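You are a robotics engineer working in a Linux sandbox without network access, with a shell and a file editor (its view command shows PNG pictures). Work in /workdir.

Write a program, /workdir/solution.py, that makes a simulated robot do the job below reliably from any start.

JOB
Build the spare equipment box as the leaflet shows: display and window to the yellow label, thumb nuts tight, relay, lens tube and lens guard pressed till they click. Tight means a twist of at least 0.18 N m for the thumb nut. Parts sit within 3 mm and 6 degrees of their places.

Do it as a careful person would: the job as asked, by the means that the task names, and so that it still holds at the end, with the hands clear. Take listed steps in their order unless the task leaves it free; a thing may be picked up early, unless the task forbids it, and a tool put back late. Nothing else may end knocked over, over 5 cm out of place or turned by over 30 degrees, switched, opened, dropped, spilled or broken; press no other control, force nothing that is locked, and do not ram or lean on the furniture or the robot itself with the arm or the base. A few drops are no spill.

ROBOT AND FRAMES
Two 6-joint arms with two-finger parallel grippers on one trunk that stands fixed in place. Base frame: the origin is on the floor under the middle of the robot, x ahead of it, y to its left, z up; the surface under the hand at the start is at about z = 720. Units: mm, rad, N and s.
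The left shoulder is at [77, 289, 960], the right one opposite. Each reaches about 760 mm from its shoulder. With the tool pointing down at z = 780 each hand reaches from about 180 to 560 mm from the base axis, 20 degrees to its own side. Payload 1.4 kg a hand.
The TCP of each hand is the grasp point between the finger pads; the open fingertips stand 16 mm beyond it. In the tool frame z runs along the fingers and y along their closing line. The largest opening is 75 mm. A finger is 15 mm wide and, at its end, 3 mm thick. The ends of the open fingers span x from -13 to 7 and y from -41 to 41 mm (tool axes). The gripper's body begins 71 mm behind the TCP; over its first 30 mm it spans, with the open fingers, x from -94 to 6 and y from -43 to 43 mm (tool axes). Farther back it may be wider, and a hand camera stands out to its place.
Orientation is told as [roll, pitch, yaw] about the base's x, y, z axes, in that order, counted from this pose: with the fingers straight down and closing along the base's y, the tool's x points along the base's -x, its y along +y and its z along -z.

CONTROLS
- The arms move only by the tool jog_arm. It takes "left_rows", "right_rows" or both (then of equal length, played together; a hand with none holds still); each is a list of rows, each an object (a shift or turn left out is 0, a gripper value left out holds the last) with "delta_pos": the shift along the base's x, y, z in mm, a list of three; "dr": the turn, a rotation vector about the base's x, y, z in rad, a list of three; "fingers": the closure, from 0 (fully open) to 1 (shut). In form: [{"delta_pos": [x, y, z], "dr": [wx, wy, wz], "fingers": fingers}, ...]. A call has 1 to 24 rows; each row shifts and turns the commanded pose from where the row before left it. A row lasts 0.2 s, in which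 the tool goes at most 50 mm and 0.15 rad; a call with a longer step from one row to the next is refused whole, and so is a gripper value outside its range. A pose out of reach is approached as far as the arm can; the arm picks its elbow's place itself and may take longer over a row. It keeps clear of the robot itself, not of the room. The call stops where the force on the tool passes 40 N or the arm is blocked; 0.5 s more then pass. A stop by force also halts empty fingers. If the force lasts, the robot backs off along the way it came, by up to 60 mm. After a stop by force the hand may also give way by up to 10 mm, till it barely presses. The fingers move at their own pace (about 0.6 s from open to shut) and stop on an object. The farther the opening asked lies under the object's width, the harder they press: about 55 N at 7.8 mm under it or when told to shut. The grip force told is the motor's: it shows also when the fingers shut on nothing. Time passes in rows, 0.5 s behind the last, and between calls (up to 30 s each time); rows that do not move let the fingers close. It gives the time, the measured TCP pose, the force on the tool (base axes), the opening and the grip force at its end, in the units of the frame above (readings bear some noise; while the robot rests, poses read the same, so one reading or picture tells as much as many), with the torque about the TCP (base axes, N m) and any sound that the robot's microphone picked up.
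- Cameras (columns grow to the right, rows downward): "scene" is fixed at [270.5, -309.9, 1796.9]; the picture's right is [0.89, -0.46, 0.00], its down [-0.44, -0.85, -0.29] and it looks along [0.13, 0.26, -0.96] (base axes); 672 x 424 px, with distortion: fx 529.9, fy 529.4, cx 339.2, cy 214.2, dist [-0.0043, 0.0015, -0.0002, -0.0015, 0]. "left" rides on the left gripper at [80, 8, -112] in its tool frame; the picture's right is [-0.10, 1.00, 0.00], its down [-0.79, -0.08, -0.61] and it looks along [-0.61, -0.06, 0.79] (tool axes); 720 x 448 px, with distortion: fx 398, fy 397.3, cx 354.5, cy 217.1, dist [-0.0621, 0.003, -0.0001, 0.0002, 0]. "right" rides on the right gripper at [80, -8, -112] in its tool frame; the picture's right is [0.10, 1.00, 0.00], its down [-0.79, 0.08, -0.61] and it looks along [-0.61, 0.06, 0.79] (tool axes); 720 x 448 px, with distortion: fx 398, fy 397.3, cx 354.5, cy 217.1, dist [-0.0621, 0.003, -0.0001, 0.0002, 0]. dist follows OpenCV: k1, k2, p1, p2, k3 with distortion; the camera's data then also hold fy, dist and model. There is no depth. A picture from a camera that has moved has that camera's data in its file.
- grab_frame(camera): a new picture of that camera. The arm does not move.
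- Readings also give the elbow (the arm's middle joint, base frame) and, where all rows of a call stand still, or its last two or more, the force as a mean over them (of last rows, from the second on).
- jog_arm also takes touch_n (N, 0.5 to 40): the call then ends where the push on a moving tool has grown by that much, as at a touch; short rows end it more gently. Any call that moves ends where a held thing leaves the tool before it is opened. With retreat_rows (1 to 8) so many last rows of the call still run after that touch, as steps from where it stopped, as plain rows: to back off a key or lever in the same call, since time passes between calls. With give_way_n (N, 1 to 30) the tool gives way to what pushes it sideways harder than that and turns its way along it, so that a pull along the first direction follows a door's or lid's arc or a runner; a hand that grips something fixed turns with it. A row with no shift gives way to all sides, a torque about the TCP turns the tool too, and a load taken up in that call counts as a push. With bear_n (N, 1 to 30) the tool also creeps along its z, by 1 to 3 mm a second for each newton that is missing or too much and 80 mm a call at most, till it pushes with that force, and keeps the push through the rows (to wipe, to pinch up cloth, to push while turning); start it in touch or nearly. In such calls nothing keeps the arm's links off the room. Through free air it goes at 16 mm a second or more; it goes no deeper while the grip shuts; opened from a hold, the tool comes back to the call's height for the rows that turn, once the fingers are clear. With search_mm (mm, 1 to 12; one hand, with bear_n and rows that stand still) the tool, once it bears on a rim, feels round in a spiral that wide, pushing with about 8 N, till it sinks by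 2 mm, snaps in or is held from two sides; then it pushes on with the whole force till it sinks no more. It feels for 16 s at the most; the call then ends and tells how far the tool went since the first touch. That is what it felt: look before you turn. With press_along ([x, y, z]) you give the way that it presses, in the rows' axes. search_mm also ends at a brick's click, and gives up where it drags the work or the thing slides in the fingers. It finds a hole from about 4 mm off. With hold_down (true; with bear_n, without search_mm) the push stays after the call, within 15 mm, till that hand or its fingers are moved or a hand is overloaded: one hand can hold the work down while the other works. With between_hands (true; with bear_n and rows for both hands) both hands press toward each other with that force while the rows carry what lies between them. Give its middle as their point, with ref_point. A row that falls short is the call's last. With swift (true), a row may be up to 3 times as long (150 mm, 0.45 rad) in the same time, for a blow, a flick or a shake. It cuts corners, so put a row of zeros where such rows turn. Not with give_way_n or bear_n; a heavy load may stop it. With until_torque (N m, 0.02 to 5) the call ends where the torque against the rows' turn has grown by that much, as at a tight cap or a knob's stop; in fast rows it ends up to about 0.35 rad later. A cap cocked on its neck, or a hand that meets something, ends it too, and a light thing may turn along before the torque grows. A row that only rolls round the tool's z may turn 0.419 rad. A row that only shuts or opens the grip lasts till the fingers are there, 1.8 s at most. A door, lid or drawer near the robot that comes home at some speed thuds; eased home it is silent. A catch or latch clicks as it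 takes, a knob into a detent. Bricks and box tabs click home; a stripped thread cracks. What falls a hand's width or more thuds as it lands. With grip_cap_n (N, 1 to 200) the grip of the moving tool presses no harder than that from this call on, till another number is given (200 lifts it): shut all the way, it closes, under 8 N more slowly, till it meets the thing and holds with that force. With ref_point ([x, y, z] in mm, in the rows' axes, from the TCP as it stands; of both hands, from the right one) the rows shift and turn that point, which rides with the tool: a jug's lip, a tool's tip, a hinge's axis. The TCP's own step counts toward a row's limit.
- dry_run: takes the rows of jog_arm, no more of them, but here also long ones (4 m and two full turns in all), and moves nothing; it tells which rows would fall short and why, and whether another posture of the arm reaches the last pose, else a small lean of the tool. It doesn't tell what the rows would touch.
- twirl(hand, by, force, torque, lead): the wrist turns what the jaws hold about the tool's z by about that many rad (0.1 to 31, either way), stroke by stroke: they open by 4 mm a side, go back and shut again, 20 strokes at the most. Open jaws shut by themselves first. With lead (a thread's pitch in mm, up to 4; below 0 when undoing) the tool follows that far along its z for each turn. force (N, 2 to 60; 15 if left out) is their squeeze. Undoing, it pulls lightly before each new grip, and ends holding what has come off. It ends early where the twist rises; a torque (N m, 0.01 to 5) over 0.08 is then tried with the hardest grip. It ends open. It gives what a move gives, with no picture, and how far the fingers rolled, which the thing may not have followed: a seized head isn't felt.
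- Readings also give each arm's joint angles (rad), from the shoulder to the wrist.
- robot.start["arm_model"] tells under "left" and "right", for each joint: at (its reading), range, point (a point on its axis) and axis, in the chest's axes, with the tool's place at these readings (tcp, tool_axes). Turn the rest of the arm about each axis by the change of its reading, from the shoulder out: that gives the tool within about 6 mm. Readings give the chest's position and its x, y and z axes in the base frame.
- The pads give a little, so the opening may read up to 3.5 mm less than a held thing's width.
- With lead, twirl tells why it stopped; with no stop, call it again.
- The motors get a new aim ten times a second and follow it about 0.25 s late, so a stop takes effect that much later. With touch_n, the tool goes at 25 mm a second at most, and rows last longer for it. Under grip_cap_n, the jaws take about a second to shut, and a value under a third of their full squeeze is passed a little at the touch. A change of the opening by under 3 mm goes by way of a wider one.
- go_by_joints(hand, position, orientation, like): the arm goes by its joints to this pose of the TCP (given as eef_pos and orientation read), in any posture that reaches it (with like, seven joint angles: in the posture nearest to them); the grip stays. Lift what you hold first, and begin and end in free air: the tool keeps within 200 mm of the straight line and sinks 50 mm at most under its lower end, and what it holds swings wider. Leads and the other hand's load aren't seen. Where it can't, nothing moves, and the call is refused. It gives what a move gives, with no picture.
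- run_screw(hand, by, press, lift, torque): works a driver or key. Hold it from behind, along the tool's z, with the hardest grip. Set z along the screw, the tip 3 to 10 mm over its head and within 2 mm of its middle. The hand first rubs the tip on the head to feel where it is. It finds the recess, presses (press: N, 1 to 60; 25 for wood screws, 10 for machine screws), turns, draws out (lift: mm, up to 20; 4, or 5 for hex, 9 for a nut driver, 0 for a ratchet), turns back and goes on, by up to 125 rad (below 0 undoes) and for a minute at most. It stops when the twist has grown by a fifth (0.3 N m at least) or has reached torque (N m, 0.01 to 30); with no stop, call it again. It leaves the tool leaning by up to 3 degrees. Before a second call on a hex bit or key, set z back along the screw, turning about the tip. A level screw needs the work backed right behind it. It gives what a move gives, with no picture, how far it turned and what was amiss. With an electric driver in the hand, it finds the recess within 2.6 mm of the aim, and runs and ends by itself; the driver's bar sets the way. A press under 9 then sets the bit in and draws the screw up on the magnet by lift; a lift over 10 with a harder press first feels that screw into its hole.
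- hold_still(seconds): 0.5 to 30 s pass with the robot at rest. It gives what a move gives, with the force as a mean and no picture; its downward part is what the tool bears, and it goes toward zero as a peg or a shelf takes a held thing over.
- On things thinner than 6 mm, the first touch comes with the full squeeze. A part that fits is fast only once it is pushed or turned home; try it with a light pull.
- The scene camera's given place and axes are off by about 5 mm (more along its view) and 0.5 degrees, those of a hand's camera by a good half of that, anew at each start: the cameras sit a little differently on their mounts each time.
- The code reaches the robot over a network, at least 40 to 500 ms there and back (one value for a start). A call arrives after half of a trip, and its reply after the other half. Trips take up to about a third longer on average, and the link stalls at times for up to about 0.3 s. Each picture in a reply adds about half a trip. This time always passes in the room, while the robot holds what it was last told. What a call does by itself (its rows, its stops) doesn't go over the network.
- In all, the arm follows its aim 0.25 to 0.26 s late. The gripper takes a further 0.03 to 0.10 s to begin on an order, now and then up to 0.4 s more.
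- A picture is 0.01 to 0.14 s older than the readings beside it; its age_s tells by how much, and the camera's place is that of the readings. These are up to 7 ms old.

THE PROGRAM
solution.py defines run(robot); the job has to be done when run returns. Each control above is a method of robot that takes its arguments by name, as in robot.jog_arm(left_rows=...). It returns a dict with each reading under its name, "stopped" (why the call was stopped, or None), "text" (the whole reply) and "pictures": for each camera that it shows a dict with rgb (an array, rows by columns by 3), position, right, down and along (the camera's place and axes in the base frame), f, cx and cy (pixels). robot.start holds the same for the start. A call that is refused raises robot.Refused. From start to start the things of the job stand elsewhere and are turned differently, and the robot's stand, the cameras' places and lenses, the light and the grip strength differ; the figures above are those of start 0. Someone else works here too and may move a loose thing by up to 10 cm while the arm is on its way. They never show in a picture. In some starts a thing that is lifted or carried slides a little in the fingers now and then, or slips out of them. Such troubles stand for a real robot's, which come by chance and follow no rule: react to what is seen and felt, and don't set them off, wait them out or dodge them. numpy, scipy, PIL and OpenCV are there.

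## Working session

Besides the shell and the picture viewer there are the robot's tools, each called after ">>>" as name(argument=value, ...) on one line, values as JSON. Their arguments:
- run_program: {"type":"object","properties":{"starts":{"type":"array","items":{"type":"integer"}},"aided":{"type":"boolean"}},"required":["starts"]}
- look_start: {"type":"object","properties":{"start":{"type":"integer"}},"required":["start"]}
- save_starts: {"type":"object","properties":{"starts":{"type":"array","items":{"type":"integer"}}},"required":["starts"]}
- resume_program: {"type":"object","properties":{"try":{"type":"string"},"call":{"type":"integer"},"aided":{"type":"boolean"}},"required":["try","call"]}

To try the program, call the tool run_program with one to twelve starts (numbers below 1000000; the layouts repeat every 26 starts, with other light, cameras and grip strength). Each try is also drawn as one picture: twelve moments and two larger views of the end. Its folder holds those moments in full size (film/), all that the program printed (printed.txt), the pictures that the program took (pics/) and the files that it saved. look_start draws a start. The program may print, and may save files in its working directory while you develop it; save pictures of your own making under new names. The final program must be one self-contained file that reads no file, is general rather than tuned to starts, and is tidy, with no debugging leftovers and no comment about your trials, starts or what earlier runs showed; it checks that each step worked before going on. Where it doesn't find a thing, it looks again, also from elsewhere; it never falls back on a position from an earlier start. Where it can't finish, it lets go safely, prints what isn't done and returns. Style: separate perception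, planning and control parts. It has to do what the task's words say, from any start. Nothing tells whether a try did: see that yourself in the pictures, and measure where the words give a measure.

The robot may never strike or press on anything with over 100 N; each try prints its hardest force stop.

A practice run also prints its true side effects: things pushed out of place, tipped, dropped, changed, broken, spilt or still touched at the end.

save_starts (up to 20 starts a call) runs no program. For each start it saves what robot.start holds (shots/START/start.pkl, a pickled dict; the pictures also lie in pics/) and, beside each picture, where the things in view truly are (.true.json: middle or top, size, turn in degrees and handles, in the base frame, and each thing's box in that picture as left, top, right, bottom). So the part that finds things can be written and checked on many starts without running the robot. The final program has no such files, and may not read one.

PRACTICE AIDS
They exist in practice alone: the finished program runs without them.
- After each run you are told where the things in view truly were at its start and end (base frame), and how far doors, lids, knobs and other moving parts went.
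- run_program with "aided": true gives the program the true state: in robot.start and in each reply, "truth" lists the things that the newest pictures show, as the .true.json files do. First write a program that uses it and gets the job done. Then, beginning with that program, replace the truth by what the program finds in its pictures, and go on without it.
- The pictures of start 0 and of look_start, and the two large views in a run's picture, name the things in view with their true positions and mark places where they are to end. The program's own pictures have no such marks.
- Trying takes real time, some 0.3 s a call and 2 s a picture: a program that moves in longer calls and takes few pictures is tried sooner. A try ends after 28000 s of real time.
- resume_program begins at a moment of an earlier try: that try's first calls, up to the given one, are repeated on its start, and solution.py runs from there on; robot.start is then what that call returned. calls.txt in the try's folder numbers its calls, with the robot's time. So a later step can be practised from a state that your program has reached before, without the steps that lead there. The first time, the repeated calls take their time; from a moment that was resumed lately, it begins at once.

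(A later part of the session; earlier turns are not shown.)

```bash
cd /workdir; cat dev/mock.py dev/util.py dev/lib.py dev/s1.py dev/s4.py dev/e3.py dev/sub.py
```

```text
# kinematic stand-in for the robot with a flat-colour ray caster; only for exercising code paths
COL={'damper':(28,28,30),'sleeve':(190,195,200),'nut':(170,135,40),'cell':(30,130,60),'drier':(70,100,135),'relay':(215,110,35),'tube':(170,40,40),'guard':(215,180,25),
     'gauge':(175,178,182),'plate':(20,80,175),'bracket':(150,152,156),'hood':(165,167,172),'junk':(150,110,70)}
class MockRefused(Exception): pass
class Mock:
    Refused=MockRefused
    def __init__(s,start,things,mean,seed=0,junk=()):
        s.start=start; s.B=Belief(); s.B.mean[:48]=mean[:48]; s.rng=np.random.default_rng(seed)
        for side in SIDES: s.B.errors(side)[2]=0
        s.things=[[k,p,None] for k,p in things]; s.junk=list(junk); s.t=0.; s.cmd={d:tool_of(d,start) for d in SIDES}; s.read=dict(s.cmd); s.open={d:75. for d in SIDES}; s.held={d:None for d in SIDES}
        s.rays={}; s.events=[]; s.hook=None; s.turned={}
    def true(s,side,read=None):
        read=read or s.read[side]; return s.B.true_tool(side,read,inverse(side,read))
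    def reply(s,text='',stopped=None):
        o={'t':s.t,'stopped':stopped,'text':text,'pictures':{}}
        for d in SIDES:
            r=s.read[d]; q=inverse(d,r); g=SIGN[d]
            o.update({d+'_eef_pos':r.p.round(1).tolist(),d+'_orientation':Rotation.from_matrix(r.R@TOOL_DOWN).as_euler('xyz').tolist(),d+'_ft_force':[0,0,0],d+'_moment':[0,0,0],d+'_opening':s.open[d],d+'_grip_force':0,
                      d+'_joint angles':[g*q[0],q[1],0,q[2],q[3],g*q[4]+np.pi/2,g*q[5]]})
        return o
    def seat_under(s,th):
        k,p,_=th
        for seat in [x for step in LEAFLET for x in step if x.kind==k]:
            base=[t for t in s.things if t[0]==seat.base][0]
            if base[0]=='bracket' or base[2]:
                g=nearest_fit(k,base[1]@Pose(seat.at),p.yaw)
                if norm(g.p[:2]-p.p[:2])<9 and p.p[2]>g.p[2]-15: return seat,g
        return None,None
    def floor(s,th):
        seat,g=s.seat_under(th)
        if seat is None: return TABLE_Z
        inside=norm(g.p[:2]-th[1].p[:2])<1.0 or th[1].p[2]<g.p[2]+seat.entry-1
        return g.p[2]+(seat.entry if not inside else seat.entry-3 if seat.finish=='screw' and not s.turned.get(id(th)) else 0)
    def goto(s,d,read):
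        h=s.held[d]
        if h and h[0][0]=='bracket':
            a,b=s.true(d)(PINCH),s.true(d,read)(PINCH); ps=dragged(h[0][1],h[1],h[0][1]((*h[1],0))[:2]+(b-a)[:2],2)
            if ps: h[0][1]=ps[-1]
        elif h:
            f=s.floor(h[0]); p=s.true(d,read)@h[1]
            if p.p[2]<f: read=read.raised(f-p.p[2]); p=s.true(d,read)@h[1]
            h[0][1]=p
        s.read[d]=read; s.collide(d)
    def collide(s,d):
        T=s.true(d); pts=T(np.vstack([finger_points(s.open[d])[::2],body_points(d)[::3]])); h=s.held[d]
        for th in s.things:
            if (h and th is h[0]) or norm(th[1].p[:2]-T.p[:2])>260: continue
            if SHAPES[th[0]].distance(th[1].inv()(pts)).min()<-1.2: s.event(f'HIT {d} {th[0]}')
            if h and h[0][0]!='bracket' and not th[2] and th[0]!='bracket' and SHAPES[th[0]].distance(th[1].inv()(h[0][1](SHAPES[h[0][0]].skin))).min()<-1: s.event(f'LOAD {h[0][0]} HITS {th[0]}')
            if h and h[0][0]=='bracket' and SHAPES['bracket'].distance(h[0][1].inv()(th[1](SHAPES[th[0]].skin))).min()<-1: s.event(f'BRACKET HITS {th[0]}')
        if pts[:,2].min()<TABLE_Z-1: s.event(f'HIT {d} table')
    def event(s,e):
        if not s.events or s.events[-1][1]!=e or s.t-s.events[-1][0]>5: s.events.append((round(s.t),e)); note('EVENT',e)
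    def drop(s,d):
        th=s.held[d][0]; s.held[d]=None
        if th[0]!='bracket':
            seat,g=s.seat_under(th)
            if seat and s.floor(th)<g.p[2]+seat.entry-1: th[1],th[2]=g.raised(s.floor(th)-g.p[2]),seat
            else:
                if th[1].p[2]>TABLE_Z+6: s.event(f'DROP {th[0]} {th[1].p[2]-TABLE_Z:.0f}')
                th[1],th[2]=upright(*th[1].p[:2],yaw=th[1].yaw),None
    def fingers(s,d,want):
        if s.held[d]:
            if want>s.open[d]+1.5: s.drop(d); s.open[d]=want
            return
        T=s.true(d); c=T(PINCH)
        if want<s.open[d]:
            for th in s.things:
                for hold in HOLDS[th[0]]:
                    l=th[1].inv()(c)-(*hold.at,0); ok=hold.across is None or abs(np.sin(np.arctan2(T.R[1,1],T.R[0,1])-th[1].yaw-hold.across))<0.3
                    if ok and norm(l[:2])<7 and hold.floor<l[2]<hold.floor+25 and want<hold.width<s.open[d]+1:
                        if th[0]!='bracket': th[1]=th[1].shifted(T.R[:,1]*((c-th[1]((*hold.at,0)))@T.R[:,1])*(1,1,0))
                        s.held[d]=(th,hold.at if th[0]=='bracket' else T.inv()@th[1]); s.open[d]=hold.width-1.3; return
        s.open[d]=want
    def jog_arm(s,left_rows=None,right_rows=None,bear_n=None,search_mm=None,**k):
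        text=''
        for d,rows in (('left',left_rows),('right',right_rows)):
            assert rows is None or 1<=len(rows)<=24
            for n,r in enumerate(rows or ()):
                dp,dr=np.array(r.get('delta_pos',(0,0,0)),float),np.array(r.get('dr',(0,0,0)),float)
                if norm(dp)>50 or norm(dr)>(0.419 if abs(unit(dr)@s.cmd[d].R[:,2])>0.99 else 0.15): raise MockRefused(f'row too long {dp} {dr}')
                if 'fingers' in r: s.fingers(d,75*(1-r['fingers']))
                c=Pose(s.cmd[d].p+dp,rot_of(dr)@s.cmd[d].R); q=inverse(d,c); s.t+=0.2
                if q is None or abs(q[3])>1.5 or abs(q[5])>2.06: s.cmd[d]=s.read[d]; s.event('out of reach'); return s.reply('out of reach')
                s.cmd[d]=c; s.goto(d,c.shifted(s.rng.normal(size=3)*0.4) if norm(dp)>0 else s.read[d])
                if s.hook: s.hook(s,d)
            if rows and bear_n and s.held[d]:
                th=s.held[d][0]; seat,g=s.seat_under(th)
                if search_mm and seat and norm(g.p[:2]-th[1].p[:2])<search_mm: s.goto(d,s.read[d].shifted((g.p-th[1].p)*(1,1,0)))
                s.goto(d,s.read[d].raised(-80)); s.cmd[d]=s.read[d]; text='sound: a click' if seat and seat.finish=='click' else ''
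        s.t+=0.7; return s.reply(text)
    def twirl(s,hand,by,**k):
        s.t+=20
        if s.held[hand]: s.turned[id(s.held[hand][0])]=1; s.goto(hand,s.read[hand].raised(-20)); s.drop(hand)
        s.open[hand]=33; s.cmd[hand]=s.read[hand]; return s.reply('the twist rose')
    def hold_still(s,seconds): s.t+=seconds; return s.reply()
    def grab_frame(s,camera):
        s.t+=0.3; data=dict(s.start['pictures'][camera]); P=Picture(camera,data,s.read[camera],None,0); P.pose=s.true(camera)@s.B.mount(camera)
        c=s.read[camera]@MOUNTS[camera]; data.update(position=c.p+(1,-1,0.5),right=c.R[:,0],down=c.R[:,1],along=c.R[:,2])
        h,w=P.rgb.shape[:2]
        if camera not in s.rays: s.rays[camera]=P.rays(np.stack(np.meshgrid(np.arange(w),np.arange(h)),-1).astype(float)).astype(np.float32)
        im=np.empty((h,w,3),np.float32); im[:]=(98,128,108); depth=np.full((h,w),1e9,np.float32); R=s.rays[camera]
        for shape,pose,kind in [(SHAPES[k],p,k) for k,p,_ in s.things]+s.junk:
            if not in_view(P,shape,pose): continue
            cam=pose.inv()@P.pose
            for n,(solid,hull) in enumerate(zip(shape.solids,shape.hulls)):
                u=P.project(pose(hull)); x0,y0=np.maximum(u.min(0)-3,0).astype(int); x1,y1=np.minimum(u.max(0)+4,(w,h)).astype(int)
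                if x1<=x0 or y1<=y0: continue
                way=R[y0:y1,x0:x1].reshape(-1,3)@cam.R.T; a,b=solid.span(cam.p,way); X=cam.p+way*a[:,None]; top=X[:,2]>hull[:,2].max()-0.02
                shade=np.where(top,1.15,0.62 if isinstance(solid,Cylinder) else np.where(np.abs(np.abs(X[:,0]-hull[:,0].mean())-np.ptp(hull[:,0])/2)<0.02,0.55,0.8))*(0.55 if n and kind in('plate','bracket') else 0.2 if n and kind=='hood' else 1)
                col=shade[:,None]*np.array(COL[kind])
                if kind=='drier': col[top]=(215,215,215)
                if kind=='gauge' and n: col=shade[:,None]*np.array(COL['tube'])
                for m in shape.marks:
                    if isinstance(m,Ring): col[top&(np.abs(X[:,2]-m.z)<0.1)&(np.hypot(X[:,0]-m.x,X[:,1]-m.y)<m.r)]*=0.3
                front=~top&(X[:,1]<hull[:,1].min()+0.02)&(np.abs(X[:,0])<25)&(n==0)
                if kind=='bracket': col[front&(X[:,2]>5)&(X[:,2]<16)]=(150,125,25)
                if kind=='gauge': col[front&(X[:,2]>10)&(X[:,2]<30)]=(20,25,25)
                ok=((a<b)&(a>5)).reshape(y1-y0,-1)&(a.reshape(y1-y0,-1)<depth[y0:y1,x0:x1])
                depth[y0:y1,x0:x1][ok]=a.reshape(ok.shape)[ok]; im[y0:y1,x0:x1][ok]=col.reshape(*ok.shape,3)[ok]
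        if camera!='scene':
            P.opening=s.open[camera]; mask_gripper(P,s.B.mount(camera),0); im[P.free==0]=25
        data['rgb']=np.clip(cv2.GaussianBlur(im,(0,0),0.8),0,255).astype(np.uint8); o=dict(t=s.t,text='',stopped=None); o['pictures']={camera:data}
        inv={v:k for k,v in NAMES.items()}
        o['truth']=[dict(name=inv[k],centre=p(SHAPES[k].middle*(0,0,1)).round(1).tolist(),foot_top_z=[round(p.p[2],1),round(p.p[2]+SHAPES[k].height,1)],yaw=round(np.degrees(p.yaw),1),tilt=round(np.degrees(p.lean))) for k,p,_ in s.things]
        return o
def mock_for(n,seed=0):
    st,L,T=survey_log(n); f=f'/workdir/dev/cache/full{n}.pkl'
    if os.path.exists(f): T=[(k,Pose(p,R)) for k,p,R in pickle.load(open(f,'rb'))]
    return Mock(st,T,pickle.load(open(f'/workdir/dev/cache/true{n}.pkl','rb'))[1],seed)
NAMES={'stud bracket':'bracket','damper':'damper','spacer sleeve':'sleeve','carrier plate':'plate','spare gauge':'gauge','backup cell':'cell','drier cartridge':'drier','hood':'hood','thumb nut':'nut','relay':'relay','lens tube':'tube','lens guard':'guard'}
def nominal_mount(side):
    s=1 if side=='left' else -1
    right=np.array([-0.10*s,1,0]); along=np.array([-0.61,-0.06*s,0.79]); down=np.array([-0.79,-0.08*s,-0.61])
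    return Pose(MOUNTS[side].p,Rotation.from_matrix(np.array([right,down,along]).T).as_matrix())
def truth_of(L):
    T={}
    for l in L:
        for t in l['truth'] or []: T[(t['name'],tuple(t['centre']))]=t
    return [(NAMES[t['name']],upright(t['centre'][0],t['centre'][1],t['foot_top_z'][0],np.radians(t['yaw']))) for t in T.values()]
def pic_of(l):
    P=Picture(l['pic'],l['cam'],l['opening'])
    if l['cam']!='scene': mask_gripper(P,nominal_mount(l['cam']))
    return P
def draw(P,placed,z=1,blockers=(),gain=1.3,col=(0,0,255),im=None):
    if im is None:
        im=cv2.resize(cv2.convertScaleAbs(P.rgb[...,::-1].copy(),alpha=gain),None,fx=z,fy=z,interpolation=cv2.INTER_CUBIC)
    if placed:
      e=expected_edges(P,placed,blockers,spacing=3 if z>1 else 4)
      for u in e.pixels: cv2.circle(im,(int(((u[0]+.5)*z-.5)*16),int(((u[1]+.5)*z-.5)*16)),10 if z<3 else 16,col,-1,cv2.LINE_AA,4)
    return im
def true_pose(P,truth,verbose=False):
    placed=[(SHAPES[n],p) for n,p in truth if n in SHAPES]
    f=fit_edges(P,placed,P.pose.p,freedom_of(8,3.0))
    P.pose=f.move.inv()@P.pose
    f=fit_edges(P,placed,P.on_level(P.centre-[0,100],720),freedom_of(5,1.5))
    P.pose=f.move.inv()@P.pose
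    return f
def plane(P,T,o,a,b,ra,rb,s=4,gain=1.5,grid=10):
    A,B=np.meshgrid(np.arange(*ra,1/s),np.arange(*rb,1/s))
    X=T(np.array(o)+A[...,None]*np.array(a)+B[...,None]*np.array(b))
    im=cv2.convertScaleAbs(P.colours(P.project(X))[...,::-1].copy(),alpha=gain); ov=im.copy()
    for x in range(ra[0],ra[1],grid): cv2.line(ov,(int((x-ra[0])*s),0),(int((x-ra[0])*s),2000),(0,0,255) if x%50==0 else (0,255,255),1)
    for x in range(rb[0],rb[1],grid): cv2.line(ov,(0,int((x-rb[0])*s)),(2000,int((x-rb[0])*s)),(0,0,255) if x%50==0 else (0,255,255),1)
    im=cv2.addWeighted(im,0.6,ov,0.4,0)
    for x in range(ra[0],ra[1],2*grid): cv2.putText(im,str(x),(int((x-ra[0])*s),12),0,0.4,(255,0,255),1)
    for x in range(rb[0],rb[1],grid): cv2.putText(im,str(x),(0,int((x-rb[0])*s)),0,0.4,(255,0,255),1)
    return im
ex,ey,ez=np.eye(3)
def survey_log(s):
    f=sorted(glob.glob(f'/workdir/runs/01[012]_start{s}/log.pkl'))[-1]; st,L=pickle.load(open(f,'rb')); T=[]
    for l in L:
        for t in l['truth']:
            if t['name'] in NAMES and not any(k[0]==NAMES[t['name']] and norm(k[1].p[:2]-t['centre'][:2])<3 for k in T):
                T.append((NAMES[t['name']],upright(t['centre'][0],t['centre'][1],t['foot_top_z'][0],np.radians(t['yaw']))))
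    return st,L,T
def survey_pics(s):
    st,L,T=survey_log(s); Ps=[]; tw={}
    for side in SIDES:
        pairs=[(told_camera(l['pic']),tool_of(side,l['o'])@MOUNTS[side]) for l in L[1:] if l['cam']==side]
        tw[side]=np.median([[*(c.p-t.p),*vector_of(c.R@t.R.T)] for t,c in pairs],0)
    for l in L[1:]:
        side=l['cam']; t=told_camera(l['pic'])
        P=Picture(side,l['pic'],t.moved(tw[side],t.p)@MOUNTS[side].inv(),joints_of(side,l['o']),l['opening']); P.camera=side; mask_gripper(P,MOUNTS[side]); Ps.append(P)
    return st,MOUNTS,Ps,T,L[0]['pic']
def true_pics(s):
    st,told,Ps,T,S=survey_pics(s); poses,mean=pickle.load(open(f'/workdir/dev/cache/true{s}.pkl','rb'))
    for P,(p,R) in zip(Ps,poses): P.pose=Pose(p,R)
    return st,told,Ps,T,S
def crop(P,X,r,out=64):
    u=P.project(X); h=r*P.focal[0]/P.pose.inv()(X)[2]
    g=np.stack(np.meshgrid(np.linspace(-h,h,out),np.linspace(-h,h,out)),-1)+u
    return P.colours(g).astype(np.uint8)[...,::-1].copy()
def set_tables(Ps):
    for side in SIDES:
        c=table_colour([P for P in Ps if P.camera==side])
        for P in Ps:
            if P.camera==side: P.table=c
def load_looks(run):
    out=[]; f=open(f'/workdir/runs/{run}/looks.pkl','rb')
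    while True:
        u=pickle.Unpickler(f); u.persistent_load=lambda n: None if n=='robot' else SHAPES[n[6:]] if n.startswith('shape:') else globals()[n]
        try: out.append(u.load())
        except EOFError: return out
def look_pic(l):
    P=Picture.__new__(Picture); P.side,P.opening,P.joints=l['side'],l['opening'],l['joints']; P.rgb=cv2.imdecode(l['rgb'],1)
    P.focal,P.centre,P.dist=l['lens']; P.read,P.pose,P.tool,P.table=l['read'],l['pose'],l['tool'],l['table']
    P.free=np.ones(P.rgb.shape[:2],np.uint8); mask_gripper(P,l['mount']); return P
def load_ck(path):
    import zlib,io
    u=pickle.Unpickler(io.BytesIO(zlib.decompress(open(path,'rb').read()))); u.persistent_load=lambda n: None if n=='robot' else SHAPES[n[6:]] if n.startswith('shape:') else globals()[n]
    return u.load()[0]
def mapped(s):
    st,_,Ps,T,S=survey_pics(s); B=Belief(); poses,B.mean,th=pickle.load(open(f'/workdir/dev/cache/map{s}.pkl','rb'))
    for P in Ps: B.aim(P)
    set_tables(Ps)
    for P,(p,R) in zip(Ps,poses): P.pose=Pose(p,R)
    for t,(k,w,z) in zip(B.things,th): t.where,t.z=w,z
    return B,Ps,T
import glob,pickle,sys,os
os.environ['OPENBLAS_NUM_THREADS']='1'
sys.path.insert(0,'/workdir/dev')
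for _f in sorted(glob.glob('/workdir/src/*.py')): exec(compile(open(_f).read(),_f,'exec'))
from mont import mont
np.set_printoptions(precision=2,suppress=True,linewidth=170)
exec(open('/workdir/dev/util.py').read())
exec(open('/workdir/dev/lib.py').read()); import time
_cal=calibrate; LOG=[]
def calibrate(B,Ps,first=None):
    u=_cal(B,Ps,first); LOG.append(f'{len(u)}/{len(B.standing())}@{time.process_time()-t0:.0f}'); return u
for s in map(int,sys.argv[1:]):
    st,_,Ps,T,S=survey_pics(s); B=Belief(); t0=time.process_time(); LOG.clear()
    for P in Ps: B.aim(P)
    set_tables(Ps)
    order=[10,6,8,0,9,7,11,1,5,3,4,2]; Q=[Ps[k+o] for k in order for o in (12,0)]
    ok=map_table(B,Q); errs=[]; bad=[]; left=list(B.standing())
    for k,p in T:
        c=[t for t in left if t.kind==k]; t=min(c,key=lambda t:norm(B.pose(t).p-p.p)) if c else None
        if t and norm(B.pose(t).p-p.p)<12:
            left.remove(t); errs.append(B.pose(t).p-p.p); q=B.pose(t)
            if k in FRONTS:
                ev=front_evidence(Ps,k,q,B.placed([x for x in B.standing() if x is not t])); LOG.append(f'{k[0]}{ev*np.sign(np.cos(q.yaw-p.yaw)):+.1f}')
                if ev<0: B.mean[t.slot][2]+=np.pi
            elif k in('plate','hood','relay') and abs(wrap(q.yaw-p.yaw,np.pi if k=='relay' else 2*np.pi))>0.15: bad.append(f'YAW {k}')
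            if abs(errs[-1][2])>2: bad.append(f'Z {k} {errs[-1][2]:.0f}')
        else: bad.append(f'MISS {k}{p.p.round()}')
    e=np.array(errs)[:,:2]
    print(s,ok,' '.join(LOG),'mean',e.mean(0).round(1),'max %.1f'%np.linalg.norm(e-e.mean(0),axis=1).max(),bad,'lost',[t.kind for t in B.things if t.where=='lost'],'extra',[(t.kind,*map(int,B.pose(t).p[:2])) for t in left],flush=True)
    pickle.dump(([(P.pose.p,P.pose.R) for P in Ps],B.mean,[(t.kind,t.where,t.z) for t in B.things]),open(f'dev/cache/map{s}.pkl','wb'))
exec(open('/workdir/dev/lib.py').read()); import time,zlib
ims=[]
for s in range(26,52):
    B,Ps,T=mapped(s); H,bare=clutter_map(Ps,B.placed(B.standing()))
    open(f'dev/cache/clutter{s}.z','wb').write(zlib.compress(pickle.dumps((H,bare))))
    out=[]; left=list(T)
    for t in B.standing():
        p=B.pose(t)
        if t.kind in FRONTS:
            q=[q for k,q in T if k==t.kind][0]; p=Pose(p.p,rot_z(q.yaw+wrap(p.yaw-q.yaw,np.pi)))
        out.append((t.kind,p.p,p.R))
    out+=[(k,q.p,q.R) for k,q in T if k=='gauge' and B.of_kind(k)[0].where=='lost']
    pickle.dump(out,open(f'dev/cache/full{s}.pkl','wb'))
    im=cv2.applyColorMap(np.sqrt(H*230).astype(np.uint8),cv2.COLORMAP_JET); im[H==0]=(90,90,90); im[bare>0]=(40,40,40); im=cv2.resize(im,None,fx=.3,fy=.3,interpolation=0)
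    for t in B.standing():
        for h in t.shape.hulls: cv2.polylines(im,[cv2.convexHull(np.round(FLOOR.cells(B.pose(t)(h))*.3).astype(np.int32))],True,(255,255,255),1)
    cv2.putText(im,str(s),(100,20),0,0.6,(255,0,255),2); ims.append(im)
mont(ims,'/tmp/a.png',7)
trace(Worker,'pick','put_down','park','seek'); trace(Builder,'enter','fit'); trace(Builder,'bring','miss','lower',result=True); patch_look(Worker)
def nut_truth(W,hand,tag):
    hand.picture(); p=hand.tool.p
    t=min([t for t in D.truth if t['name']=='thumb nut'],key=lambda t:norm(np.array(t['centre'][:2])-p[:2]))
    note('NUT',tag,t['centre'],t['foot_top_z'],t['yaw'],t['tilt'],'tool',p,'j6',round(np.degrees(hand.joints[5]),1),'M',D.last[hand.side+'_moment'][2],[l for l in D.last['text'].split('\n') if 'heard' in l or 'stopped' in l])
def start_nut(W,seat):
    move=W.bring(seat); hand=W.pick(move.thing,move.pick)
    pose = nearest_fit(seat.kind, move.pose, (move.place.tool @ hand.load).yaw)
    W.travel(hand, W.tool_for(hand, pose.raised(seat.entry + 22))); W.look(hand); W.enter(hand,seat)
    W.lower(hand,seat,4); return hand
def run(robot):
    robot=Spy(robot)
    try:
        W=restore(robot); B=W.belief; seats=LEAFLET[9]; hold=HOLDS['nut'][0]
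        def probe(hand,at,top,tag):
            hand.set_fingers(0); nut_truth(W,hand,tag)
            for a in np.arange(0.05,0.9,0.05):
                o=hand.play([hand.reading_for(at(-a,0))]*3); nut_truth(W,hand,f'{tag} {np.degrees(a):.0f}')
                if o[hand.side+'_moment'][2]>top or 'crack' in o['text']: break
            hand.play([hand.reading_for(at(-a+0.15,0))]); hand.set_fingers(35); nut_truth(W,hand,'open')
        ats=[]
        for n,seat in enumerate(seats):
            hand=start_nut(W,seat); th=hand.thing; hand.thing=None; pose=seat_pose(B,seat); B.put(th,pose.raised(6),'built')
            bearing=polar_of(hand.side,pose.p)[0]
            def at(turn,z,seat=seat,bearing=bearing): return grip_tool(hold,seat_pose(B,seat).raised(z+0.5),bearing+turn,0)
            def turn(): return wrap(np.arctan2(-hand.tool.R[1,0],-hand.tool.R[0,0])-bearing)
            z=6.0; total=0; ats.append((hand,at))
            for k in range(18):
                a=turn(); o=hand.play([hand.reading_for(at(b,z-1.5)) for b in np.linspace(a,-1.6,int((a+1.6)/0.14)+2)[1:]],until_torque=(0.15,0.25,0.3,0.3)[n])
                total+=a-turn(); z=max(6-total/6.28,0); th.z=pose.p[2]+z
                if o['stopped'] or k%4==0 or z<0.8: nut_truth(W,hand,f'own{k} {total/6.28:.2f}')
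                a=turn(); hand.set_fingers(35)
                if o['stopped']: break
                hand.play([hand.reading_for(at(b,z)) for b in np.linspace(a,1.6,24)])
                if k%4==0: W.look(hand)
                hand.set_fingers(0)
            hand.play([hand.reading_for(at(b,0)) for b in np.linspace(a,0,14)]); probe(hand,at,(0.8,0.45,0.45,0.45)[n],'probe')
            hand.move(hand.tool.raised(30)); W.look(hand); checkpoint(W,f'nut{n}')
        for hand,at in ats[:2]:
            W.travel(hand,at(0,30)); W.look(hand); hand.move(at(0,0)); probe(hand,at,0.45,'again'); hand.move(hand.tool.raised(30))
        checkpoint(W,'nuts')
        W.fit(LEAFLET[10][0])
    except Exception: note(traceback.format_exc()); print('failed')
def sub(f,a,b):
    f='/workdir/'+f; s=open(f).read(); assert s.count(a)==1,(f,a[:60],s.count(a)); open(f,'w').write(s.replace(a,b))
def cut(f,a,b,new=''):
    "replaces from marker a up to (not including) marker b"
    f='/workdir/'+f; s=open(f).read(); assert s.count(a)==1,(f,a,s.count(a)); i=s.index(a); j=s.index(b,i+1) if b else len(s); open(f,'w').write(s[:i]+new+s[j:])
```

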